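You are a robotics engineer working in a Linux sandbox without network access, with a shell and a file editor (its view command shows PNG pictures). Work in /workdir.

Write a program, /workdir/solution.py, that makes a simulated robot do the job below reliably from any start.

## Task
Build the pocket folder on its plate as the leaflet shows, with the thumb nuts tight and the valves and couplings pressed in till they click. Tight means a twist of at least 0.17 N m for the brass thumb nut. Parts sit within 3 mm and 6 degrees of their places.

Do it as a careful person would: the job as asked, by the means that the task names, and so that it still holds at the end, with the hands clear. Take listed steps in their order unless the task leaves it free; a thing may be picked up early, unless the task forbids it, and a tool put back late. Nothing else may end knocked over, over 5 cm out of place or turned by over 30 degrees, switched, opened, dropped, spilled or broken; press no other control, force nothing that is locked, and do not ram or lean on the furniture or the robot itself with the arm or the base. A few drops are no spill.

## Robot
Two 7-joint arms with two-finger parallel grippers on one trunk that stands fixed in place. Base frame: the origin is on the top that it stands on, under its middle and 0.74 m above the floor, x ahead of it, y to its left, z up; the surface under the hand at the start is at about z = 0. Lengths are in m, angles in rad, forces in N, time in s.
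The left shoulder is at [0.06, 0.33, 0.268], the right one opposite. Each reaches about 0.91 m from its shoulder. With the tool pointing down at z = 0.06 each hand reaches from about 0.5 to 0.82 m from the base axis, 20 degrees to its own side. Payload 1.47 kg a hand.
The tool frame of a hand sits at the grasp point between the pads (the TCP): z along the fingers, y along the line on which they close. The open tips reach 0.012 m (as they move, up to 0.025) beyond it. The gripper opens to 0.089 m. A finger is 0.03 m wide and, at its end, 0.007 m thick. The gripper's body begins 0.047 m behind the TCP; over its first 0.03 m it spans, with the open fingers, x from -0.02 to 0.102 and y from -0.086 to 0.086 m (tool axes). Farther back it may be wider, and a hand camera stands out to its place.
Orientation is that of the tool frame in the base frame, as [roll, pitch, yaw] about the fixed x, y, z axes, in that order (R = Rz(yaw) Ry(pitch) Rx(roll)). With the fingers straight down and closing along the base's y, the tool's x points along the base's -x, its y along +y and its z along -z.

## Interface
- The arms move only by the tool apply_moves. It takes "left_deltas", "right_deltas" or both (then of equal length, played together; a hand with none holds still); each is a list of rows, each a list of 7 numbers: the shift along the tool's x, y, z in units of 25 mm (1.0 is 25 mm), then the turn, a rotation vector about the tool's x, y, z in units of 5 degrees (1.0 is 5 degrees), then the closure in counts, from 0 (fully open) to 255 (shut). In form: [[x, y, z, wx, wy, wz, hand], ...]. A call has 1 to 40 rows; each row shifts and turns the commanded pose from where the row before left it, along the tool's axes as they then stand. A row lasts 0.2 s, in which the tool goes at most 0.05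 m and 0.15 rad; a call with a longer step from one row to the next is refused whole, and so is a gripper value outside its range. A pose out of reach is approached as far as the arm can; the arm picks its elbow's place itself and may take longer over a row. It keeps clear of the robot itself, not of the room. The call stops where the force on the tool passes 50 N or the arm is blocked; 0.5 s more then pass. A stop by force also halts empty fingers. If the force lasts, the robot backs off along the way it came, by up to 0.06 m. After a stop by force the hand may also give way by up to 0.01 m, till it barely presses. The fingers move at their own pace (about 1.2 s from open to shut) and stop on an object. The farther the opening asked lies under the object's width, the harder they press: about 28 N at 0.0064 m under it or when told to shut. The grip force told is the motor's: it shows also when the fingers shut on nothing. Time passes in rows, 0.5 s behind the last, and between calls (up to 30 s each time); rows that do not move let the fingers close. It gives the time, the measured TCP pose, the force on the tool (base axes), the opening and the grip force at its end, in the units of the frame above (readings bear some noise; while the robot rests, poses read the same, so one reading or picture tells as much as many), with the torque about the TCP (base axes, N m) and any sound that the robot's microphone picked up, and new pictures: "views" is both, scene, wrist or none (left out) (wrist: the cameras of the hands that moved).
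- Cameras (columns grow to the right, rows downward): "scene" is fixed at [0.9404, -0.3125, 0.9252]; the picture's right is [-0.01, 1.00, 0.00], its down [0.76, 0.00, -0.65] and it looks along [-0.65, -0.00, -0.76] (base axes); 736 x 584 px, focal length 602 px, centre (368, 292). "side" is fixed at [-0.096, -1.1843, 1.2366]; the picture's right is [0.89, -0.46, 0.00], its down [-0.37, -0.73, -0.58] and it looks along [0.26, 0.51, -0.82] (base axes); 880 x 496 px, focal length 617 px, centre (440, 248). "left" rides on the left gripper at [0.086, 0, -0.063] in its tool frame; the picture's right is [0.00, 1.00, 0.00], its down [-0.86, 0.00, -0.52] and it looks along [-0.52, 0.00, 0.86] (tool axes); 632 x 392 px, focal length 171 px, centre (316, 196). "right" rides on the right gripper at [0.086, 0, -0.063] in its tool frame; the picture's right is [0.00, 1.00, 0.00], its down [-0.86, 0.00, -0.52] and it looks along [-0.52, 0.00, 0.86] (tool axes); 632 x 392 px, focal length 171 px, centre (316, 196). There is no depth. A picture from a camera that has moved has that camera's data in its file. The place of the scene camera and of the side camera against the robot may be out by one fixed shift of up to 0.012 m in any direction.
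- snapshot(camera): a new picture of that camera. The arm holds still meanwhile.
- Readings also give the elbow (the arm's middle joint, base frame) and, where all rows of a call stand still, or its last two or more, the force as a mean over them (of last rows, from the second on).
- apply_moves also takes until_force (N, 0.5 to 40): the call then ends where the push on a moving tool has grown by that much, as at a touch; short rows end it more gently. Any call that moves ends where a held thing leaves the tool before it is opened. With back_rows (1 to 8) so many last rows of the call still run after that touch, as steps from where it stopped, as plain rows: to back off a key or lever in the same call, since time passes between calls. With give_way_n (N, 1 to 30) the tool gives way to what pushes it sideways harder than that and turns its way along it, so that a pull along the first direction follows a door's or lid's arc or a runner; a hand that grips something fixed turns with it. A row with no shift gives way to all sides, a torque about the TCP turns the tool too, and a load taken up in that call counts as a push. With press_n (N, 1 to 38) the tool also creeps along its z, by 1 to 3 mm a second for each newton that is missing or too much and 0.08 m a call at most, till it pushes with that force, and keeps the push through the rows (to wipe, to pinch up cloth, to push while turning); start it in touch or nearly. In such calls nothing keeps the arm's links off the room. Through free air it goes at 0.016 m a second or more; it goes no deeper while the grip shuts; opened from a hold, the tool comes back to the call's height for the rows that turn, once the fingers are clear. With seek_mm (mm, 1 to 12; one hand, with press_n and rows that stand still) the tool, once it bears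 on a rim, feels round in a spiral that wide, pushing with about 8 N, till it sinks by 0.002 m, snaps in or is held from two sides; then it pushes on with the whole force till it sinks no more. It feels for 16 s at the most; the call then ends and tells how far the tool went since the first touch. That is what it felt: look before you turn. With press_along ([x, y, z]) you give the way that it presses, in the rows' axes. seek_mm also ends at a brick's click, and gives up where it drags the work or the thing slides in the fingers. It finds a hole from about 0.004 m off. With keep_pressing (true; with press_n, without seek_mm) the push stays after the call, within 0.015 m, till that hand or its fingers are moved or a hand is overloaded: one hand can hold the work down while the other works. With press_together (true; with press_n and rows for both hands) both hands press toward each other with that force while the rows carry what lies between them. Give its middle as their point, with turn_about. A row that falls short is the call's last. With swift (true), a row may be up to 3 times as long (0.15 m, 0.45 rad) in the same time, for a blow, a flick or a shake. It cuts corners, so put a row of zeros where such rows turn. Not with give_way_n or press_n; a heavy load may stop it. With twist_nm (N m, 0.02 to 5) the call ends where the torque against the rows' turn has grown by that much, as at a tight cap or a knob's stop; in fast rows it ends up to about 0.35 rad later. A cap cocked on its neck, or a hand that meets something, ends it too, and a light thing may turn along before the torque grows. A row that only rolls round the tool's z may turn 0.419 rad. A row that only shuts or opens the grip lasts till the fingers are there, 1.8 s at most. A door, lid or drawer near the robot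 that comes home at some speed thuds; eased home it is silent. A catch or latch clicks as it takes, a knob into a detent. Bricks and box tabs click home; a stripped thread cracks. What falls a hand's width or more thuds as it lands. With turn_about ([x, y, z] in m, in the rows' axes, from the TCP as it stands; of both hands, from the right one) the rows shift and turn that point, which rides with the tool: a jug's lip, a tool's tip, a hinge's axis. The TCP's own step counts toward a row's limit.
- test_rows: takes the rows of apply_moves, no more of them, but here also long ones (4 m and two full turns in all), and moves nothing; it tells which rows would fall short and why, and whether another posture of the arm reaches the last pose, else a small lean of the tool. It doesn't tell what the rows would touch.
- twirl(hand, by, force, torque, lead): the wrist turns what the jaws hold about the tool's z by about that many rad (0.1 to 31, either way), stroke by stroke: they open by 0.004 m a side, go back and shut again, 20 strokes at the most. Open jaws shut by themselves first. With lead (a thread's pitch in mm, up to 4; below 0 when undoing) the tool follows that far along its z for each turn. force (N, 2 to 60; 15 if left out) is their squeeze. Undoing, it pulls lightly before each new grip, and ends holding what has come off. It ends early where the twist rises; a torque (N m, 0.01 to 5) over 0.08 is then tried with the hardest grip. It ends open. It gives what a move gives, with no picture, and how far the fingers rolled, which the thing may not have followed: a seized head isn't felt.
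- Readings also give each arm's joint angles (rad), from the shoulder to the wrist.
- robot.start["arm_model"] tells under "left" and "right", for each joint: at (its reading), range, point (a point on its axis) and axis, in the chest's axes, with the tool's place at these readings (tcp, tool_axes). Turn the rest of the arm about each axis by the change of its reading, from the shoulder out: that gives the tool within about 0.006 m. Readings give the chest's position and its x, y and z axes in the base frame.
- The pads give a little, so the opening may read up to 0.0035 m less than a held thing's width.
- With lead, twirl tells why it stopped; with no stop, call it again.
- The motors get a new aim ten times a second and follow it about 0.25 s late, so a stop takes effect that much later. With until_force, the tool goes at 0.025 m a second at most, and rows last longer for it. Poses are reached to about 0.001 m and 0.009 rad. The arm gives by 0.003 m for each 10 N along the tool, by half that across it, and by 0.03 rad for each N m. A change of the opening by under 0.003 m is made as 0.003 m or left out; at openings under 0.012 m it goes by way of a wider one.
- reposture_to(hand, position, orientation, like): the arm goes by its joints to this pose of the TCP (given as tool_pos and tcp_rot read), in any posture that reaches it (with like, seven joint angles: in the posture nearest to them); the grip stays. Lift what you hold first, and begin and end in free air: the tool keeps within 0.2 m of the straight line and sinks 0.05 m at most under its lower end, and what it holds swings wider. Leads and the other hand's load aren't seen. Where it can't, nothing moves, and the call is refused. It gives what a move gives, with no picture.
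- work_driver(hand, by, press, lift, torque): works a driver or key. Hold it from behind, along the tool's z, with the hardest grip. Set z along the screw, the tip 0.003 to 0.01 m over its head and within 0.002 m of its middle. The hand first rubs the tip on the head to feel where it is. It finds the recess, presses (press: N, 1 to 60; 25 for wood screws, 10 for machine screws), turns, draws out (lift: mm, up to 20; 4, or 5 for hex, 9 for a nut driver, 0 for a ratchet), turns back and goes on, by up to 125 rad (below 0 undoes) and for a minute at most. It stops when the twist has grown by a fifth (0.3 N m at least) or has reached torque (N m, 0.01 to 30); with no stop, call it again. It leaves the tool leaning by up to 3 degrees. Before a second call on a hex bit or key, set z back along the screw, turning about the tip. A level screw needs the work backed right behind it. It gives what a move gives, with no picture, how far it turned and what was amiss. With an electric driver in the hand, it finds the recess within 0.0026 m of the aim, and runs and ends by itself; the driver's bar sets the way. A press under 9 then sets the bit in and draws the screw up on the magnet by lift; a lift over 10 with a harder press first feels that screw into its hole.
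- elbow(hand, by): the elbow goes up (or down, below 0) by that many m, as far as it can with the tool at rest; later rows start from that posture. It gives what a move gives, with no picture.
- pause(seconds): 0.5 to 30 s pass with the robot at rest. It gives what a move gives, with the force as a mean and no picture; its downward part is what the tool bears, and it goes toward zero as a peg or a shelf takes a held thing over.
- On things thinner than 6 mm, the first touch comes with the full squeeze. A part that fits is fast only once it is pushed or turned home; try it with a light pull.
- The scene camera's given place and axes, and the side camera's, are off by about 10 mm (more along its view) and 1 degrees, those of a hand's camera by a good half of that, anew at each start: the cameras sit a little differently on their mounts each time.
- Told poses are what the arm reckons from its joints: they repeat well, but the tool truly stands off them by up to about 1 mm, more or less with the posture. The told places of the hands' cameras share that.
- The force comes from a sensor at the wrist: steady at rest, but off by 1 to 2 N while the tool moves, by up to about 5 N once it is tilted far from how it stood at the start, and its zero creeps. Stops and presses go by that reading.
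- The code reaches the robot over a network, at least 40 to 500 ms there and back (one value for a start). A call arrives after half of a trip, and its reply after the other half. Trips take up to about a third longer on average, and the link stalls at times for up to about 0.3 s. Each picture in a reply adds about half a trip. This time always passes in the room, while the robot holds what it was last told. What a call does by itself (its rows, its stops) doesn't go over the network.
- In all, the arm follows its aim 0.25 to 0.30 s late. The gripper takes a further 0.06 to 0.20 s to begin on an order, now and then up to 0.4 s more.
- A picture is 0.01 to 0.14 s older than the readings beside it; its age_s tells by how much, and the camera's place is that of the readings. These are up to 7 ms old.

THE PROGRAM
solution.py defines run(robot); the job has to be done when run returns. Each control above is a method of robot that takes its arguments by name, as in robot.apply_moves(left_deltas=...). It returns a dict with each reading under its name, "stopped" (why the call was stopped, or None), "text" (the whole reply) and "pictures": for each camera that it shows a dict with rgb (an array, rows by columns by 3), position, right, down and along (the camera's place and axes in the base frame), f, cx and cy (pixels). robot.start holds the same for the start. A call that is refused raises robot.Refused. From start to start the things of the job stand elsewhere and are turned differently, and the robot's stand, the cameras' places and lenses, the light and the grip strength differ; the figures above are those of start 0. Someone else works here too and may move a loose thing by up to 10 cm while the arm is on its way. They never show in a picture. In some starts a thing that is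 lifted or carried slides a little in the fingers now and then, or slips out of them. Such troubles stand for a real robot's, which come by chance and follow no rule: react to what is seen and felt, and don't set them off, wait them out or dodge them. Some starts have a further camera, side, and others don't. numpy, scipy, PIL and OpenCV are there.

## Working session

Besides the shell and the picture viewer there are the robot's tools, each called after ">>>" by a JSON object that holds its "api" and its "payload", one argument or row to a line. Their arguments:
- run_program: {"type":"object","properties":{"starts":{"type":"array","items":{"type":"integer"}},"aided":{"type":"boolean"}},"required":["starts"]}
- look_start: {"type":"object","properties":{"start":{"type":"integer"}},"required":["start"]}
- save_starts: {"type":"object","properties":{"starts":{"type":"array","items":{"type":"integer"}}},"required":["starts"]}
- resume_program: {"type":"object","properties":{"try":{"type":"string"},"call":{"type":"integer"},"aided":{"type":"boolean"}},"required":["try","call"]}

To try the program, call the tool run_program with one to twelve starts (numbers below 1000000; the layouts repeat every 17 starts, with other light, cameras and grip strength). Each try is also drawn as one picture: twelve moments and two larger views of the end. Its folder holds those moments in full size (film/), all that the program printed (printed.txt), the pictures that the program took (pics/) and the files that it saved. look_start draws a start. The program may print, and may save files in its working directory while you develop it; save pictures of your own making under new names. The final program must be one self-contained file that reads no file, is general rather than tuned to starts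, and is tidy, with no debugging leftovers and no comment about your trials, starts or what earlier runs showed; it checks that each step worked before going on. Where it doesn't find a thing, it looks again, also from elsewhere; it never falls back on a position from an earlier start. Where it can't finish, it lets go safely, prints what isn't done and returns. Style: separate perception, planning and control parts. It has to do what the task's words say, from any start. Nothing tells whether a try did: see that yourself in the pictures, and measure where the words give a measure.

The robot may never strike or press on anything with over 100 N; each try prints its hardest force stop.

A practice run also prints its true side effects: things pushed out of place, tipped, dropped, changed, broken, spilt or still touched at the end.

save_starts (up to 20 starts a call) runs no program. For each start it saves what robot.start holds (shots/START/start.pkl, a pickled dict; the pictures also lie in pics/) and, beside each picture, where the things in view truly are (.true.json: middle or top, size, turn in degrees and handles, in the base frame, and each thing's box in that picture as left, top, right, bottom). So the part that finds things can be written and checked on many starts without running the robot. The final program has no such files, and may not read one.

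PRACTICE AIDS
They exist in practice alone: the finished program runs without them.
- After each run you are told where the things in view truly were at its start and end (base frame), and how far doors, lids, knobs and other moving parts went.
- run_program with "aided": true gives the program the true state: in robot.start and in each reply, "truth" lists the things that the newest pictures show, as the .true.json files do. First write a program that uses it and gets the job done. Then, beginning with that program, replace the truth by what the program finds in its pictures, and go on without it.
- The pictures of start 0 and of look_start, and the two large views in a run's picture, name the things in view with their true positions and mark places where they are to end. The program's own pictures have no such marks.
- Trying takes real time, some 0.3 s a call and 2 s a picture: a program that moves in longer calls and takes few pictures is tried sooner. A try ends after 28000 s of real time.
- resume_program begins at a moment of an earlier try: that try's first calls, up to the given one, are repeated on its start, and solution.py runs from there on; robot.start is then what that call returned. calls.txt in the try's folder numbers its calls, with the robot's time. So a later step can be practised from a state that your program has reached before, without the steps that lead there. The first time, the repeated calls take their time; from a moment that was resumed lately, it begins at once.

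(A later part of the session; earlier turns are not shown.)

```bash
cd /workdir && cat src/d3_transfers.py src/e1_hand.py
```

```text
SIDES = {"left": 1, "right": -1}
OTHER = {"left": "right", "right": "left"}
TILTS = np.array([0, 15, -15, 30, -30, 45, -38, 58]) * DEG
PARTS_HEIGHT, TRAVEL_HEIGHT, LEAFLET_HEIGHT = 0.035, 0.085, 0.29
HOVER, RELEASE = 0.045, 7 * MM
NUT_WIDTH, NUT_GRIP = 23.5 * MM, 4 * MM

# A grip gives the tool's pose in the thing's frame.  An approach leads to the tool's pose at
# a thing or a seat, from a hover that lies one step back.  A station adds the hand, its posture
# over the hover at the height at which it travels, and its posture at the approach's end.
Grip = namedtuple("Grip", "cost tool width")
Approach = namedtuple("Approach", "cost pose back opening")
Station = namedtuple("Station", "cost approach side joints low")
Transfer = namedtuple("Transfer", "cost thing grip station goals")


def by_cost(options):
    return sorted(options, key=lambda option: option[0])


def distance_between(a, b):
    """How far two poses lie apart; a turn counts as the way that it takes 50 mm from its axis."""
    six = untwist(inverse(a) @ b)
    return length(six[:3]) + 0.05 * length(six[3:])


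def pad_point(tilt, sunk, tip):
    """The middle of the level line across a pad that runs so far above its lowest corner."""
    rise = abs(np.sin(tilt))
    along = min(sunk / max(rise, 1e-9), 2 * PAD_HALF)
    back = (sunk + max(sunk - 2 * PAD_HALF * rise, 0)) / np.cos(tilt) / 2
    return np.array([np.sign(tilt) * (along / 2 - PAD_HALF), 0, tip - back])


def grips(thing):
    """The ways to take a thing as it lies."""
    floor = carry(thing.pose, thing.shape.corners)[:, 2].min()
    surface = np.vstack([thing.shape.points, thing.shape.corners])
    for site in thing.kind.sites:
        axis, point = thing.pose[:3, :3] @ site.axis, carry(thing.pose, np.multiply(site.point, MM))
        if abs(axis[2]) > 0.35:
            continue
        width, deepest = site.width * MM, min(site.deepest * MM, point[2] - floor - 1.5 * MM)
        shares = (0, 0.5, -0.5, 1, -1) if site.reach > 5 else (0,)
        for across, tilt, share in itertools.product((axis, -axis), TILTS, shares):
            ahead = unit(np.cross(across, -Z))
            level = frame(np.column_stack([ahead, across, np.cross(ahead, across)]),
                          point + share * site.reach * MM * ahead)
            sunk = min(site.depth * MM + PAD_HALF * abs(np.sin(tilt)), deepest)
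            tool = inverse(thing.pose) @ level @ turn(Y, tilt) \
                @ shift(-pad_point(tilt, sunk, tip_reach(width)))
            if gripper(width + 2 * MM).boxes.at(tool).distances(surface).min() > 0:
                yield Grip(site.cost + 2 * abs(tilt) + 0.6 * abs(share), tool, width)


def elbow_room(pose, back, opening, obstacles):
    """What is left of the gripper's margins, 4 mm at most, on its way from a hover to a pose."""
    boxes = gripper(opening).boxes
    margins = np.where(np.arange(len(boxes.poses)) < FINGER_BOXES, 0.7 * MM, 4 * MM)
    if (boxes.at(pose).floors() < margins).any():
        return -np.inf
    room = 4 * MM
    for shares in ([0], [0.15, 0.35, 0.65, 1]):
        if room > -MM:
            gaps = boxes.at([shift(share * back) @ pose for share in shares]).gaps(obstacles, 8 * MM)
            room = min(room, (gaps.reshape(len(shares), -1) - margins).min())
    return room


def tightness(room):
    return 0.25 * (4 - room / MM)


def approach_to_take(thing, grip, obstacles):
    """The way in for the open fingers, along them or from straight above, or None."""
    pose = thing.pose @ grip.tool
    backs = [-0.06 * pose[:3, 2]] * bool(pose[2, 2] > -0.98) + [HOVER * Z]
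    for spare, back in itertools.product((12 * MM, 7 * MM), backs):
        room = min(elbow_room(pose, back, grip.width + spare, obstacles), spare - 6 * MM)
        if room > 0 and thing.boxes.at([shift(share * back) for share in (0.3, 0.6, 1)]) \
                .gaps(obstacles, MM).min() > 0:
            return Approach(tightness(room), pose, back, grip.width + spare)
    return None


def approaches_to_leave(kind, grip, goals, obstacles, least=0.0):
    """The ways down to those of the goals at which the fingers can open."""
    found = []
    for goal in goals:
        pose, back = goal @ grip.tool, max(HOVER, kind.entry + 0.012) * Z
        lean = np.pi - lean_of(pose)
        if lean > 65 * DEG:
            continue
        room = elbow_room(pose, back, grip.width + RELEASE, obstacles)
        if room > least:
            found.append(Approach(lean + tightness(room), pose, back, grip.width + RELEASE))
    return by_cost(found)


def spins(kind, seat):
    """The poses that do for a seat."""
    count = 24 if kind in PLUGS else 12 if kind.is_round else 1
    return [seat @ turn(Z, 2 * np.pi * k / count) for k in range(count)]


class Planner:
    """Chooses hands, grips and postures.  The hand that doesn't work is taken to be parked."""

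    AWKWARD = 8.5

    def __init__(self, scene, arms, parked):
        self.scene, self.arms, self.parked = scene, arms, parked
        self.failures = []
        self._stations = {}

    def choose_parking(self):
        """Has each arm wait turned outward, as far back as its surroundings need."""
        for side, arm in self.arms.items():
            space = self.space(side, FULL_OPENING, self.scene.obstacles())
            for yaw in SIDES[side] * np.array([90, 115, 140]) * DEG:
                pose = planar(*arm.shoulder[:2], yaw) @ shift((0.37, 0, 0.38)) @ pointing(0)
                if space.tool_room(pose)[0] >= space.LIMIT:
                    break
            postures = arm.solve(pose)
            self.parked[side] = postures[strain(postures).argmin()]

    def space(self, side, opening, obstacles, load=None, other_joints=None):
        other = OTHER[side]
        joints = self.parked[other] if other_joints is None else other_joints
        floor = PARTS_HEIGHT if self.scene.leaflet else LEAFLET_HEIGHT
        return Workspace(self.arms[side], arm_balls(self.arms[other], joints), obstacles, floor,
                         opening, load)

    def nearer_side(self, point):
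        return min(SIDES, key=lambda side: length(point[:2] - self.arms[side].shoulder[:2]))

    def lookouts(self, side, opening, mount, spot, distance, near, yaws, tilts, overhead):
        """Postures in which the hand's camera faces a spot or is right over it, the best first."""
        space = self.space(side, opening, self.scene.obstacles())
        found = []
        for (rank, tilt), yaw in itertools.product(enumerate(tilts), yaws):
            camera = pointing(yaw, tilt) @ mount
            eye = spot + distance * (Z if overhead else -camera[:3, 2])
            pose = shift(eye - place_of(camera)) @ pointing(yaw, tilt)
            if len(found) < 12 and space.tool_room(pose)[0] > 0.02:
                found += [(cost + 0.6 * min(rank, 1) + self._doubt(side, joints), joints)
                          for cost, joints in itertools.islice(space.postures(pose, near), 1)]
        return [joints for _, joints in by_cost(found)]

    def _station(self, side, approach, load, obstacles, near):
        """How an arm gets down along an approach from the height at which it travels, or None."""
        key = side, approach.opening, (np.round([*approach.pose.flat, *approach.back], 4) + 0).tobytes()
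        if key not in self._stations:
            space = self.space(side, approach.opening, obstacles, load)
            self._stations[key] = self._way_down(side, space, approach, near)
        return self._stations[key]

    def _way_down(self, side, space, approach, near):
        hover = shift(approach.back) @ approach.pose
        rise = max(TRAVEL_HEIGHT - space.tool.at(hover).floors().min(), 0) * Z
        ways = [[shift(share * (rise + retreat * self.away_from_other(side, hover))) @ hover
                 for share in (0, 0.33, 0.67, 1)] for retreat in (0, 0.03, 0.06)]
        ways = [way for way in ways
                if space.tool.at(way).gaps(space.obstacles, space.LIMIT).min() > 2 * MM]
        lows = space.postures(approach.pose, near, space.SHY_AT_WORK)
        found = []
        for cost, low in itertools.islice(lows, 4 if ways else 0):
            for way in ways:
                postures = space.arm.follow(low, way)
                if postures is None or space.arm_room(postures, space.SHY_AT_WORK).min() < 0:
                    continue
                room, doubt = space.arm_room(postures[-1])[0], self._doubt(side, postures[-1])
                if room > 0 and doubt < np.inf:
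                    total = cost + approach.cost + cramp(room) + cramp(space.tool_room(way[-1])[0])
                    found.append(Station(total + doubt, approach, side, postures[-1], low))
                    if not doubt:
                        return by_cost(found)[0]
                    break
        return by_cost(found)[0] if found else None

    def _doubt(self, side, joints):
        """What it costs that a hand has failed near this pose; too many failures rule it out."""
        tool = self.arms[side].tool
        near = [tried for where, tried in self.failures
                if where == side and distance_between(tool(tried)[0], tool(joints)[0]) < 0.025]
        same = sum(joint_distance(tried, joints) < 0.3 for tried in near)
        return 2 * len(near) + same if same < 2 and len(near) < 4 else np.inf

    def away_from_other(self, side, pose):
        return unit((place_of(pose) - self.arms[OTHER[side]].shoulder) * (1, 1, 0))

    def _stations_for(self, side, approaches, load, obstacles, near):
        return by_cost(filter(None, (self._station(side, approach, load, obstacles, near)
                                     for approach in approaches)))

    def placings(self, side, held, width, goals, near):
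        """The stations at which a held thing, given in the tool's frame, comes to one of the goals."""
        self._stations.clear()
        obstacles = self.scene.obstacles()
        ends = approaches_to_leave(held.kind, Grip(0, inverse(held.pose), width), goals, obstacles)
        return self._stations_for(side, ends, held.boxes, obstacles, near)

    def transfer(self, things, goals, postures, enough=8):
        """The best way to bring one of the things to one of the goals, or None."""
        self._stations.clear()
        around = {thing: self.scene.obstacles(but=thing) for thing in things}
        found = []
        for _, grip, thing in by_cost((grip.cost, grip, thing)
                                      for thing in things for grip in grips(thing)):
            if len(found) >= enough or any(plan.cost < grip.cost + 1 for plan in found):
                break
            obstacles, load = around[thing], thing.shape.boxes.at(inverse(grip.tool))
            start = approach_to_take(thing, grip, obstacles)
            ends = start and approaches_to_leave(thing.kind, grip, goals, obstacles)
            for side, near in postures.items() if ends else ():
                take = self._station(side, start, load, obstacles, near)
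                leave = take and self._stations_for(side, ends, load, obstacles, take.joints)
                if leave:
                    found.append(Transfer(grip.cost + take.cost + leave[0].cost, thing, grip, take, goals))
        return by_cost(found)[0] if found else None

    def overheads(self, thing, height, opening, postures):
        """The stations at which the fingertips, pointing down, stand so high over a fitted thing's origin."""
        self._stations.clear()
        obstacles = self.scene.obstacles(but=thing)
        tool = raised(shift(place_of(thing.pose)), height + tip_reach(opening))
        approaches = [Approach(0, tool @ pointing(yaw), HOVER * Z, opening)
                      for yaw in np.arange(0, 360, 30) * DEG]
        return by_cost(station for side, near in postures.items()
                       for station in self._stations_for(side, approaches, None, obstacles, near))

    def turnings(self, nut, postures):
        """The stations from which a nut can be turned, each with how far the hand may roll either way."""
        obstacles, opening = self.scene.obstacles(but=nut), NUT_WIDTH + 10 * MM
        found = []
        for station in self.overheads(nut, NUT_GRIP, opening, postures):
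            space = self.space(station.side, opening, obstacles)
            rolls = np.arange(1, 7) * 0.2
            joints = station.low + np.outer(np.r_[rolls, -rolls], np.eye(7)[6])
            gaps = space.tool.at(space.arm.tool(joints)).gaps(obstacles, space.LIMIT)
            free = (space.arm_room(joints) > 3 * MM) & (np.abs(joints[:, 6]) < 2.8) \
                & (gaps.reshape(len(joints), -1)[:, :FINGER_BOXES].min(1) > MM) \
                & (gaps.reshape(len(joints), -1)[:, FINGER_BOXES:].min(1) > 8 * MM)
            roll = 0.2 * np.cumprod(free.reshape(2, -1).all(0)).sum()
            found += [(station.cost + 1.5 / roll, station, roll)] if roll else []
        return [option[1:] for option in by_cost(found)]

    def resting_poses(self, kind, but=None, count=5):
        """For each of the best free spots on the table, the poses in which a thing may lie there."""
        points, room = self.scene.free_spots(but)
        reach = np.min([np.abs(length(points[:, :2] - arm.shoulder[:2]) - 0.4)
                        for arm in self.arms.values()], 0)
        room = room - kind.shape.radius
        score = np.where(room > 0.015, np.minimum(room, 0.1) - 0.25 * reach
                         - 0.05 * length(points - place_of(self.scene.plate.pose)), -np.inf)
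        for _ in range(count):
            if score.max() > -np.inf:
                spot = points[score.argmax()]
                score[length(points - spot) < 0.1] = -np.inf
                yield [planar(*spot[:2], yaw) @ rest for rest in kind.rests
                       for yaw in np.arange(0, 360, 30) * DEG]

    def relay(self, things, goals, postures, worth):
        """A transfer that lays one of the things down where the onward way costs less than worth."""
        for thing in things:
            for poses in self.resting_poses(thing.kind, but=thing):
                if not self.transfer([thing], poses, postures, 1):
                    continue
                onward = [(self.transfer([Thing(thing.kind, pose)], goals, postures, 2), pose)
                          for pose in poses]
                onward = by_cost((plan.cost, pose) for plan, pose in onward if plan and plan.cost < worth)
                for count in (2, len(onward)) if onward else ():
                    plan = self.transfer([thing], [pose for _, pose in onward[:count]], postures)
                    if plan and plan.cost < worth:
                        return plan
        return None

    def next_transfer(self, things, goals, postures):
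        """The straight transfer, or a relay where there is none or it is awkward."""
        straight = self.transfer(things, goals, postures)
        if straight and straight.cost < self.AWKWARD:
            return straight
        return self.relay(things, goals, postures, straight.cost - 1.5 if straight else np.inf) or straight


# =============================================================================
# Control
# =============================================================================

class Setback(Exception):
    """A step didn't work; the message tells how."""


class Slip(Setback):
    """The held thing has left the fingers."""


class Gone(Setback):
    """A part is not where it was left."""


class Hopeless(Exception):
    """A step can't be done."""


class Hand:
    """One arm with its gripper and camera.  Both hands share the newest readings."""

    ROW_SHIFT, ROW_TURN = 0.025, 5 * DEG
    GIVE = 0.3 * MM
    SQUEEZE = 7 * MM
    TOUCH = 5

    def __init__(self, robot, side, readings):
        self.robot, self.side, self.readings = robot, side, readings
        self.arm = Linkage(side, robot.start)
        self.mount = inverse(self.pose) @ camera_pose(robot.start["pictures"][side])
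        self.correction = np.eye(4)
        self.aim, self.asked = self.pose, self.opening
        self.held, self.held_width = None, 0.0
        self._unloaded = np.zeros(3)

    def _read(self, name):
        return np.array(self.readings[f"{self.side}_{name}"])

    @property
    def pose(self):
        return frame(Rotation.from_euler("xyz", self._read("tcp_rot")).as_matrix(),
                     self._read("tool_pos"))

    @property
    def joints(self):
        return self._read("joint angles") * self.arm.signs

    @property
    def opening(self):
        return float(self._read("grip_width"))

    @property
    def force(self):
        return self._read("contact_force")

    @property
    def load(self):
        """The force on the tool over what it read when it last stood free."""
        return self.force - self._unloaded

    @property
    def load_pose(self):
        return self.pose @ self.held.pose

    def pose_for(self, load_pose):
        return load_pose @ inverse(self.held.pose)

    def _note(self, reply, goal=None, slack=1.5 * MM):
        """Keeps the readings, and the commanded pose as far as it is known."""
        self.readings.update(reply)
        off = np.full(6, np.inf) if goal is None else untwist(inverse(goal) @ self.pose)
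        slack += 1.5 * self.GIVE * max(length(self.force) - 2, 0)
        reached = length(off[:3]) < slack and length(off[3:]) < 10 * slack
        self.aim = goal if reached and not reply["stopped"] else self.pose
        if self.held and (self.opening < self.held_width - 2.5 * MM
                          or "left the tool" in (reply["stopped"] or "")):
            name, self.held = self.held.kind.name, None
            raise Slip(f"the {name} slipped out of the fingers")
        return reply

    def _rows(self, goal, step, roll=0.1):
        away = place_of(goal) - place_of(self.aim)
        turning = untwist(inverse(self.aim) @ goal)[3:]
        count = int(np.clip(np.ceil(max(length(away) / step, length(turning) / roll)), 1, 37))
        rows, pose = [], self.aim
        for _ in range(count):
            six = np.r_[away @ pose[:3, :3], turning] / count
            rows.append(np.r_[six[:3] / self.ROW_SHIFT, six[3:] / self.ROW_TURN])
            pose = pose @ twist(six)
        return rows

    def _play(self, rows, goal, **options):
        closure = np.clip(255 * (1 - self.asked / FULL_OPENING), 0, 255)
        rows = [np.r_[row, closure].tolist() for row in rows]
        return self._note(self.robot.apply_moves(**{f"{self.side}_deltas": rows}, **options), goal)

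    def move(self, goal, step=0.025, **options):
        """Goes straight to a pose and comes to rest there."""
        return self._play(self._rows(goal, step) + [np.zeros(6)] * 2, goal, **options)

    def reach(self, goal, step=0.025, **options):
        """Like move, through free air: not to get there is a setback."""
        for _ in range(3):
            if self.move(goal, step, **options)["stopped"]:
                raise Setback(f"the {self.side} hand met something on its way")
            if self.aim is goal:
                self._unloaded = self.force
                return
        raise Setback(f"the {self.side} hand fell short of its goal")

    def touch(self, goal):
        """Goes slowly toward a pose till something is met; tells whether something was."""
        start, way = self.aim, unit(place_of(goal) - place_of(self.aim))
        stopped = self.move(goal, 2.5 * MM, until_force=self.TOUCH)["stopped"] or ""
        if "row's line" in stopped:
            self.aim = shift(way * (way @ (place_of(self.pose) - place_of(start)))) @ start
        return bool(stopped)

    def set_opening(self, opening):
        if abs(opening - self.asked) > MM:
            self.asked = opening
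            self._play([np.zeros(6)], self.aim)

    def shut_on(self, width):
        """Shuts the fingers as on a thing of that width, and tells where they have stopped."""
        self.set_opening(width - self.SQUEEZE)
        if self.opening > width + 2 * MM:
            self._play([np.zeros(6)] * 4, self.aim)
        return self.opening

    def squeeze(self, width):
        if not -4 * MM < self.shut_on(width) - width < 2 * MM:
            raise Setback(f"the fingers shut to {self.opening / MM:.1f} mm, not {width / MM:.1f} mm")

    def grasp(self, kind, grip, planned):
        """Takes hold of a thing with a grip that was planned for the given pose of the tool."""
        self.squeeze(grip.width)
        along_pads = untwist(inverse(self.pose) @ planned) * (1, 0, 1, 0, 1, 0)
        self.held = Thing(kind, twist(along_pads) @ inverse(grip.tool))
        self.held_width = self.opening

    def let_go(self, opening):
        self.held = None
        self.set_opening(opening)

    def go_by_joints(self, joints):
        goal = self.arm.tool(joints)[0]
        return self._note(self.robot.reposture_to(
            hand=self.side, position=place_of(goal).tolist(),
            orientation=Rotation.from_matrix(goal[:3, :3]).as_euler("xyz").tolist(),
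            like=(joints * self.arm.signs).tolist()), goal, slack=8 * MM)

    def feel_round(self, radius):
        """Feels for a pin under the held thing with a light pressure, then takes that off again."""
        self._play([np.zeros(6)] * 5, None, press_n=9, press_along=(-self.pose[2, :3]).tolist(),
                   seek_mm=radius / MM)
        self.aim = raised(self.pose, -self.GIVE * max(self.load[2], 0))
        self.move(self.pose)

    def push(self, force, lowest):
        """Pushes straight down, up to a force and not below a height; tells whether it clicked.

        The arm gives way sideways under the load, so each step also steers it back.
        """
        line, aim, clicked = self.pose, self.aim, False
        while not clicked and self.load[2] < force and self.pose[2, 3] > lowest:
            line = shift(self.GIVE / 3 * self.load * (1, 1, 0)) @ line
            back = (place_of(line) - place_of(self.pose)) * (1, 1, 0)
            upright = line[:3, :3] @ self.pose[:3, :3].T
            self.aim, aim = aim, frame(upright @ aim[:3, :3], place_of(aim) + back - 1.5 * MM * Z)
            reply = self.move(aim)
            clicked = "heard: snap" in reply["text"] or "heard: click" in reply["text"]
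            if reply["stopped"]:
                return clicked
        self.aim = aim
        self.move(self.pose)
        return clicked

    def roll(self, goal, **options):
        """Turns about the fingers' direction to a pose; tells whether the call ran to its end."""
        rise = self._rows(raised(self.aim, goal[2, 3] - self.aim[2, 3]), 0.025)
        angle = untwist(inverse(self.aim) @ goal)[5]
        count = int(np.ceil(abs(angle) / 0.3 + 1e-6))
        rows = [np.r_[0, 0, 0, 0, 0, angle / count / self.ROW_TURN]] * count
        return not self._play(rise + rows + [np.zeros(6)], goal, **options)["stopped"]

    def picture(self):
        reply = self.robot.snapshot(camera=self.side)
        return reply["pictures"][self.side]
```

```bash
cd /workdir && cat src/e2_rig.py src/f_fitter.py src/g_job.py
```

```text
class Rig:
    """Both arms among the things: travels, looks, and keeps the scene up to date."""

    ALL_YAWS = np.arange(0, 360, 30) * DEG
    LOOKING_TILTS, CLOSE_TILTS = np.array([31, 10, 50]) * DEG, np.array([-10, 0]) * DEG

    def __init__(self, robot):
        self.robot, readings = robot, dict(robot.start)
        self.hands = {side: Hand(robot, side, readings) for side in SIDES}
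        self.scene = Scene([hand.arm.shoulder for hand in self.hands.values()])
        self.planner = Planner(self.scene, {side: hand.arm for side, hand in self.hands.items()},
                               self.postures)
        self.active, self.last_spot = "left", np.array([0.3, 0, 0])

    @property
    def postures(self):
        return {side: hand.joints for side, hand in self.hands.items()}

    def travel(self, hand, goals):
        """Goes by the joints to the first of the postures to which a way is found."""
        space = self.planner.space(hand.side, hand.opening, self.scene.obstacles(),
                                   hand.held and hand.held.boxes, self.postures[OTHER[hand.side]])
        self._back_away(hand, space)
        for patience, (index, goal) in itertools.product((40, 1500), enumerate(goals[:4])):
            for variant in range(2 if patience < 100 else 3):
                path = PathPlanner(space, hand.joints, goal).plan(patience, variant)
                if path and self._follow(hand, path):
                    return index
        self.planner.failures += [(hand.side, goal) for goal in goals[:4]]
        raise Setback(f"the {hand.side} arm found no way")

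    def _back_away(self, hand, space):
        """Draws a hand back from the other arm where it is too close to it for travelling."""
        for _ in range(3):
            room = space.arm_room(hand.joints)[0]
            goal = shift(0.03 * self.planner.away_from_other(hand.side, hand.aim)) @ hand.aim
            if room < 0 and room < space.arm_room(hand.joints, shy=0)[0] \
                    and space.tool_room(goal)[0] > PathPlanner.TOOL_MARGIN:
                hand.move(goal)

    def _follow(self, hand, path, splits=3):
        """Goes through the postures, by halves where a step is refused; tells whether it got there."""
        for joints in path:
            try:
                if hand.go_by_joints(joints)["stopped"]:
                    raise Setback(f"the {hand.side} arm was stopped on its way")
            except self.robot.Refused:
                if not (splits and self._follow(hand, [(hand.joints + joints) / 2, joints], splits - 1)):
                    return False
            if not hand.arm.alike(hand.joints, joints):
                return False
        return True

    def lift(self, hand, height=TRAVEL_HEIGHT):
        """Rises straight up till the gripper and its load are so high over the table."""
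        boxes = Boxes.joined([gripper(hand.opening).boxes] + ([hand.held.boxes] if hand.held else []))
        missing = height - boxes.at(hand.pose).floors().min()
        if missing > 5 * MM:
            hand.move(raised(hand.aim, missing))

    def arrive(self, hand, stations):
        """Brings a hand to the hover of the first station to which a way is found."""
        station = stations[self.travel(hand, [station.joints for station in stations])]
        try:
            hand.reach(shift(station.approach.back) @ station.approach.pose)
        except Setback:
            self.planner.failures.append((hand.side, station.joints))
            raise
        return station

    def park(self, hand):
        parked = self.planner.parked[hand.side]
        if not hand.arm.alike(hand.joints, parked):
            self.travel(hand, [parked])

    def use(self, side):
        """Gives a hand, with the other one out of its way."""
        self.park(self.hands[OTHER[side]])
        self.active = side
        return self.hands[side]

    def view(self, hand):
        other = self.hands[OTHER[hand.side]]
        own = arm_balls(hand.arm, hand.joints)[np.flatnonzero(BALL_LINK < 5)]
        balls = np.vstack([MAST_BALLS, own, arm_balls(other.arm, other.joints)])
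        return View(hand.picture(), hand.pose, hand.opening, balls, hand.correction)

    def look(self, side, spot, distance, yaws=ALL_YAWS, tilts=LOOKING_TILTS, overhead=False):
        """A view of a spot from about that far, or None where the arm can't get there."""
        hand = self.hands[side]
        goals = self.planner.lookouts(side, hand.opening, hand.mount, np.asarray(spot, float),
                                      distance, hand.joints, yaws, tilts, overhead)
        try:
            if goals:
                self.travel(self.use(side), goals)
                hand.move(hand.aim)
                return self.view(hand)
        except Setback as setback:
            print(f"no view: {setback}")
        return None

    def look_at(self, spot, distance, **options):
        """A view of a spot with whichever hand can take it, or None."""
        side = self.planner.nearer_side(spot + 0.05 * SIDES[self.active] * Y)
        for side, farther in itertools.product((side, OTHER[side]), (1, 1.25)):
            view = self.look(side, spot, distance * farther, **options)
            if view:
                return view
        return None

    def inspect(self, thing):
        """Looks at a thing from as close by as the fingers allow."""
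        view = self.look_at(thing.middle, 0.115, tilts=self.CLOSE_TILTS, overhead=True) \
            or self.look_at(thing.middle, 0.19)
        if view:
            self.scene.observe(view)
        thing.inspected = True
        if not self.scene.is_sure(thing):
            self.scene.forget(thing)

    def find_fixtures(self):
        """Finds the plate and the leaflet from high up, and calibrates both cameras on the plate."""
        for hand in self.hands.values():
            self.lift(hand, 0.36)
        self.planner.parked = self.postures
        plate, view = self._locate_plate()
        self.scene.plate = Body(PLATE, plate)
        self.planner.choose_parking()
        side = self.planner.nearer_side(place_of(plate))
        leaflet = self._locate_leaflet(side, plate, view)
        self.scene.leaflet = Body(LEAFLET, leaflet @ shift((-0.02, 0, 0)))
        views = self._calibrate(side, plate_is_known=False)
        leaflet = self.scene.plate.pose @ inverse(plate) @ leaflet
        self.scene.leaflet.pose = refine_leaflet(views, leaflet)
        views += self._calibrate(OTHER[side], plate_is_known=True)
        for view in views:
            self.scene.observe(view)

    def _locate_plate(self):
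        ahead = np.array([0, -30, 30, -60, 60]) * DEG
        for x, y in ((0.38, 0.15), (0.38, -0.15), (0.33, 0.42), (0.33, -0.42), (0.5, 0), (0.25, 0)):
            view = self.look("left" if y >= 0 else "right", (x, y, 0), 0.48, ahead)
            evidence, plate = find_plate(view) if view else (0, None)
            if evidence > 0.6:
                return plate, view
        raise Setback("the plate was not found")

    def _locate_leaflet(self, side, plate, view):
        ahead = heading(plate[:3, 0]) + np.array([0, -30, 30, -60, 60]) * DEG
        for x, y in ((0.08, 0), (0.08, 0.1), (0.08, -0.1), (0, 0)):
            evidence, leaflet = find_leaflet([view], plate) if view else (0, None)
            if evidence > 0.7 and Outline(view, LEAFLET, leaflet).share > 0.6:
                return leaflet
            view = self.look(side, carry(plate, (x, y, 0)), 0.48, ahead)
        raise Setback("the leaflet was not found")

    def _calibrate(self, side, plate_is_known):
        hand, plate, views = self.hands[side], self.scene.plate, []
        first = heading(hand.pose[:3, 0])
        for k, (distance, tilt) in enumerate(((0.27, 31), (0.2, 5), (0.25, 31), (0.19, 15), (0.24, 40),
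                                              (0.3, 20), (0.22, 20), (0.26, 5))):
            yaws = first + (72 * k + 36 * (k > 4) + np.array([0, -20, 20])) * DEG
            view = self.look(side, plate.middle, distance, yaws, np.array([tilt, 20]) * DEG)
            views += [view] if view else []
            if len(views) >= 4 and k >= 4:
                hand.correction, pose = calibrate(views, plate.pose, plate_is_known)
                if np.mean([Outline(view, PLATE, pose).evidence() for view in views]) > 0.6:
                    plate.pose = plate.pose if plate_is_known else pose
                    return views
        raise Setback(f"the {side} camera could not be calibrated on the plate")

    def search(self, kinds, centre, radius=0.63, height=0.24, enough=np.inf):
        """Looks over the unseen table round a centre till enough things of each kind are found."""
        scene = self.scene
        for _ in range(45):
            lacking = [kind for kind in kinds if len(scene.sure(kind)) < min(scene.wanted(kind), enough)]
            if not lacking:
                return True
            doubtful = [thing for kind in lacking for thing in scene.at_hand(kind)
                        if not scene.is_sure(thing)]
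            complete = all(len(scene.at_hand(kind)) >= min(scene.wanted(kind), enough)
                           for kind in lacking)
            spot = None if doubtful and complete \
                else scene.next_spot(centre, radius, SIDES[self.active])
            if spot is not None:
                view = self.look_at(spot, height)
                if view:
                    scene.observe(view)
            elif doubtful:
                here = place_of(self.hands[self.active].pose)
                self.inspect(min(doubtful, key=lambda thing: length(thing.middle - here)))
            else:
                break
        return False


class Fitter:
    """Takes parts up and brings them home; checks each step, and starts over where it fails."""

    TRIES = 9
    SEATED = 2.2 * MM
    THREAD, PITCH, TIGHT = 6 * MM, 1 * MM, 0.25
    MOUTH, DETENT = 2.3 * MM, 4.7 * MM
    NUDGE, HELD_PUSH, FULL_PUSH = 8, 24, 41

    def __init__(self, rig):
        self.rig, self.scene, self.planner = rig, rig.scene, rig.planner

    def fit(self, kind, base, offset):
        """Brings a part of a kind to its seat on a base, and gives it as it sits there."""
        for _ in range(self.TRIES):
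            try:
                goals = spins(kind, base.pose @ offset)
                transfer = self._plan(kind, goals)
                hand = self._take(transfer)
                if transfer.goals is goals:
                    return self._install(hand, base, goals)
                self._lay_down(hand, transfer.goals)
            except Setback as setback:
                print(f"{kind.name}: {setback}")
                self.recover(setback)
        raise Setback(f"the {kind.name} could not be fitted")

    def _plan(self, kind, goals):
        self.rig.search([kind], self.rig.last_spot, enough=len(self.scene.at_hand(kind)))
        for height in (None, 0.24, 0.19):
            if height:
                self.scene.forget_seen()
                self.rig.search([kind], self.rig.last_spot, height=height,
                                enough=len(self.scene.sure(kind)) + 1)
            transfer = self.planner.next_transfer(self.scene.sure(kind), goals, self.rig.postures)
            if transfer:
                return transfer
        raise Hopeless(f"no {kind.name} was found that can be taken")

    def _take(self, transfer):
        """Picks a thing up after a last look at it, and gives the hand that holds it."""
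        thing, grip, station = transfer.thing, transfer.grip, transfer.station
        hand = self.rig.use(station.side)
        hand.set_opening(station.approach.opening)
        self.rig.last_spot = thing.middle
        self.rig.arrive(hand, [station])
        if not self.scene.confirm(self.rig.view(hand), thing):
            raise Setback("it doesn't lie where it was seen")
        approach = approach_to_take(thing, grip, self.scene.obstacles(but=thing))
        if not approach or distance_between(approach.pose, station.approach.pose) > 0.015:
            raise Setback("it lies otherwise than it seemed")
        hover = shift(approach.back) @ approach.pose
        hand.set_opening(approach.opening)
        hand.reach(hover)
        try:
            hand.reach(approach.pose, until_force=hand.TOUCH + 2)
            hand.grasp(thing.kind, grip, approach.pose)
        except Setback:
            self.planner.failures.append((hand.side, station.joints))
            hand.set_opening(approach.opening)
            hand.move(hover)
            raise
        self.scene.loose.remove(thing)
        hand.reach(hover)
        self.rig.lift(hand)
        return hand

    def _bring(self, hand, goals, leeways=(0,)):
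        """Carries the held thing to a hover over one of the goals, and gives that goal."""
        for leeway in leeways:
            stations = self.planner.placings(hand.side, hand.held, hand.held_width,
                                             [raised(goal, leeway) for goal in goals], hand.joints)
            if stations:
                return raised(self.rig.arrive(hand, stations).approach.pose @ hand.held.pose, -leeway)
        raise Setback("it can't be brought to its place as it is held")

    def _line_up(self, hand, goal, base=None):
        """Measures the held thing and its base anew, and holds it just over its goal."""
        view, held = self.rig.view(hand), hand.held
        evidence, pose = measure_in_hand(view, held)
        if evidence > 0.7 * held.kind.chance:
            held.pose = pose
        if base in self.scene.fitted:
            others = self.scene.bodies(but=base) + [Body(held.shape, hand.load_pose)]
            pose = measure_seated(view, base, others)
            goal, base.pose = pose @ inverse(base.pose) @ goal, pose
        grip = Grip(0, inverse(held.pose), hand.held_width)
        started = raised(goal, self.DETENT if held.kind in PLUGS else 0)
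        if base and not approaches_to_leave(held.kind, grip, [started], self.scene.obstacles(), -MM):
            raise Setback("it has slid too far in the fingers")
        hand.reach(hand.pose_for(raised(goal, held.kind.entry + 5 * MM if base else 0.015)))
        return goal

    @staticmethod
    def _lower(hand, goal):
        """Lowers the held thing till it touches, and tells how high over its goal it stands."""
        hand.touch(raised(hand.aim, goal[2, 3] - (hand.aim @ hand.held.pose)[2, 3] - 2.5 * MM))
        return hand.load_pose[2, 3] - goal[2, 3]

    def _leave(self, hand):
        hand.let_go(hand.held_width + RELEASE)
        hand.move(raised(hand.aim, HOVER))

    def _lay_down(self, hand, goals):
        goal = self._line_up(hand, self._bring(hand, goals, (0, 6 * MM, 12 * MM)))
        self._lower(hand, goal)
        thing = Thing(hand.held.kind, goal, support=3 * Scene.SURE)
        self.scene.loose.append(thing)
        self._leave(hand)
        self.scene.confirm(self.rig.view(hand), thing)
        self.rig.lift(hand)

    def _install(self, hand, base, goals):
        kind = hand.held.kind
        goal = self._bring(hand, goals)
        for attempt in range(4):
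            goal = self._line_up(hand, goal, base)
            if self._find_hole(hand, goal) if kind in PLUGS else self._find_pins(hand, goal, attempt):
                break
            hand.move(hand.pose_for(raised(goal, hand.load_pose[2, 3] - goal[2, 3] + 3 * MM)))
            hand.reach(hand.pose_for(raised(goal, kind.entry + 0.02)))
        else:
            raise Setback("it doesn't go into its place")
        thing = Thing(kind, goal)
        if kind in PLUGS:
            self._plug_in(hand, thing)
        else:
            self._leave(hand)
            self._verify(hand, Thing(kind, raised(goal, self.THREAD)) if kind is NUT else thing)
            self.scene.fitted.append(thing)
        return thing

    def _find_pins(self, hand, goal, attempt):
        """Brings the held thing down onto its pins; tells whether it went there."""
        kind = hand.held.kind
        home = self.SEATED + (self.THREAD if kind is NUT else 0)
        height = self._lower(hand, goal)
        for _ in range(2):
            if home < height < kind.entry + 3 * MM:
                hand.feel_round((3 + attempt) * MM)
                height = self._lower(hand, goal)
        return height < home

    def _find_hole(self, hand, goal):
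        """Tries the held plug at its hole and close round it; tells whether its stem went in."""
        entry = hand.held.kind.entry
        for x, y in np.vstack([(0, 0), circle(1.6 * MM, corners=6)[[0, 3, 1, 4, 2, 5]]]):
            hand.reach(hand.pose_for(shift((x, y, entry + 4 * MM)) @ goal))
            if self._lower(hand, goal) > entry + 3 * MM:
                return False
            if hand.load_pose[2, 3] - goal[2, 3] > entry - self.MOUTH:
                hand.push(self.NUDGE, hand.pose_for(raised(goal, self.DETENT))[2, 3])
            if hand.load_pose[2, 3] - goal[2, 3] < entry - self.MOUTH:
                return True
        return False

    def _plug_in(self, hand, plug):
        """Pushes a plug home as it is held, or where the grip is too weak for that, from above."""
        self.scene.fitted.append(plug)
        try:
            clicked = hand.push(self.HELD_PUSH, hand.pose_for(raised(plug.pose, -MM))[2, 3])
        except Slip:
            clicked = False
        self._leave(hand)
        self.rig.lift(hand)
        used = []
        for _ in range(0 if clicked else 5):
            try:
                if self._press_home(plug, used):
                    return
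            except Gone:
                self.scene.fitted.remove(plug)
                raise
            except Setback as setback:
                print(f"{plug.kind.name}: {setback}")
        if not clicked:
            raise Hopeless(f"a {plug.kind.name} stands in its hole but doesn't click")

    def _press_home(self, plug, used):
        """Takes a plug that stands in its hole by the neck and pushes; tells whether it is home.

        The fingers set it straight as they shut, so they come from another side each time.
        """
        kind, opening = plug.kind, 32 * MM
        height = kind.shoulder + tip_reach(kind.neck) - tip_reach(opening)
        self.rig.lift(self.rig.hands[self.rig.active])
        stations = self.planner.overheads(plug, height, opening, self.rig.postures)
        if not stations:
            raise Hopeless(f"no hand can press the {kind.name} in")
        stations.sort(key=lambda station: station.cost + 3 * sum(
            (station.approach.pose[:3, 1] @ axis) ** 2 for axis in used[-1:]))
        hand = self.rig.use(stations[0].side)
        hand.set_opening(opening)
        home = self.rig.arrive(hand, [each for each in stations if each.side == hand.side]).approach.pose
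        used.append(home[:3, 1])
        try:
            for height in (self.DETENT + 2 * MM, kind.entry):
                hand.set_opening(opening)
                hand.reach(raised(home, height), until_force=hand.TOUCH)
                if hand.shut_on(kind.neck) < kind.neck + 2 * MM:
                    break
            if hand.opening < kind.neck - 4 * MM:
                raise Gone("it doesn't stand in its hole")
            clicked = hand.push(self.FULL_PUSH, home[2, 3] - 1.5 * MM)
            return clicked or -MM < hand.pose[2, 3] - home[2, 3] < 2.2 * MM
        finally:
            hand.set_opening(opening)
            hand.move(raised(home, HOVER))

    def _verify(self, hand, thing):
        """Makes sure with a picture, or with a second one from above, that a thing sits in place."""
        rivals = [raised(thing.pose, height) for height in (5 * MM, thing.kind.entry)]
        rivals.append(thing.pose @ turn(Z, np.pi))
        view = self.rig.view(hand)
        self.rig.lift(hand)
        if not stands_at(view, thing, self.scene.bodies(), rivals):
            view = self.rig.look_at(thing.middle, 0.16)
            if view and not stands_at(view, thing, self.scene.bodies(), rivals):
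                raise Setback("it doesn't show in its place")

    def tighten(self, nut):
        """Screws down a nut that sits on its stud."""
        top = self.THREAD
        for _ in range(4):
            try:
                options = self.planner.turnings(nut, self.rig.postures)
                if not options:
                    raise Hopeless("no hand can turn the nut")
                station, roll = options[0]
                hand = self.rig.use(station.side)
                hand.set_opening(station.approach.opening)
                self.rig.arrive(hand, [station])
                top = self._turn_till_tight(hand, station.approach, roll, top)
                hand.move(raised(hand.aim, HOVER))
                return self._verify(hand, nut)
            except Setback as setback:
                print(f"thumb nut: {setback}")
                self.planner.failures += [(station.side, station.joints)] * 2
                self.recover(setback)
        raise Hopeless("a thumb nut could not be tightened")

    def _turn_till_tight(self, hand, approach, roll, top):
        """Turns stroke by stroke, following the thread down, till the twist has risen twice."""
        def pose(angle, height):
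            return raised(approach.pose, height) @ turn(Z, angle)

        hand.reach(pose(0, top), until_force=hand.TOUCH + 2)
        stops, fall = 0, self.PITCH * roll / np.pi
        for _ in range(int(2 * self.THREAD / fall)):
            hand.roll(pose(-roll, top))
            if distance_between(hand.pose, pose(-roll, top)) > 1.5 * MM:
                hand.reach(pose(-roll, top))
            hand.squeeze(NUT_WIDTH)
            top = max(top - fall, 0)
            stops = 0 if hand.roll(pose(roll, top), twist_nm=self.TIGHT) else stops + 1
            hand.set_opening(approach.opening)
            if stops == 2:
                return top
        raise Setback("it doesn't come up tight")

    def recover(self, setback=None):
        """Lays down what is held, lifts the hands clear, and looks round where it went wrong."""
        self.rig.last_spot = place_of(self.rig.hands[self.rig.active].pose)
        for hand in self.rig.hands.values():
            try:
                self.rig.lift(hand)
                if hand.held:
                    self._put_away(hand)
            except Setback as further:
                setback = further
        if setback:
            view = self.rig.look_at(self.rig.last_spot * (1, 1, 0), 0.2)
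            if view:
                self.scene.observe(view)

    def _put_away(self, hand):
        for poses in self.planner.resting_poses(hand.held.kind):
            try:
                return self._lay_down(hand, poses)
            except Slip:
                raise
            except Setback:
                self.rig.lift(hand)
        raise Hopeless(f"the {hand.held.kind.name} can't be laid down")


# =============================================================================
# The job
# =============================================================================

def steps(fitter):
    """The leaflet's steps in their order, as (name, action)."""
    plate, fitted = fitter.scene.plate, {}

    def fit(kind, offset, base=None):
        def action():
            fitted.setdefault(kind, []).append(
                fitter.fit(kind, fitted[base[0]][base[1]] if base else plate, offset))
        return kind.name, action

    yield fit(TEMPLATE, TEMPLATE_SEAT)
    for kind, i in ((LONG_BAR, 0), (LONG_BAR, 3), (SHORT_BAR, 1), (SHORT_BAR, 2)):
        yield fit(kind, BAR_SEATS[i])
    for seat in CYLINDER_SEATS:
        yield fit(CYLINDER, seat)
    for i, seat in enumerate(CYLINDER_SEATS):
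        yield fit(NUT, seat @ NUT_SEAT)
        yield "tighten", lambda: fitter.tighten(fitted[NUT][-1])
    for i in range(4):
        yield fit(VALVE, VALVE_SEAT, (CYLINDER, i))
    yield fit(MANIFOLD, MANIFOLD_SEAT)
    yield fit(RED_COUPLING, RED_SEAT, (MANIFOLD, 0))
    yield fit(GREEN_COUPLING, GREEN_SEAT, (MANIFOLD, 0))


def run(robot):
    rig = Rig(robot)
    fitter = Fitter(rig)
    try:
        rig.find_fixtures()
        rig.search(KINDS, rig.scene.plate.middle)
        for name, action in steps(fitter):
            action()
    except (Setback, Hopeless) as trouble:
        print(f"gave up: {trouble}")
    fitter.recover()
    for hand in rig.hands.values():
        rig.park(hand)
```

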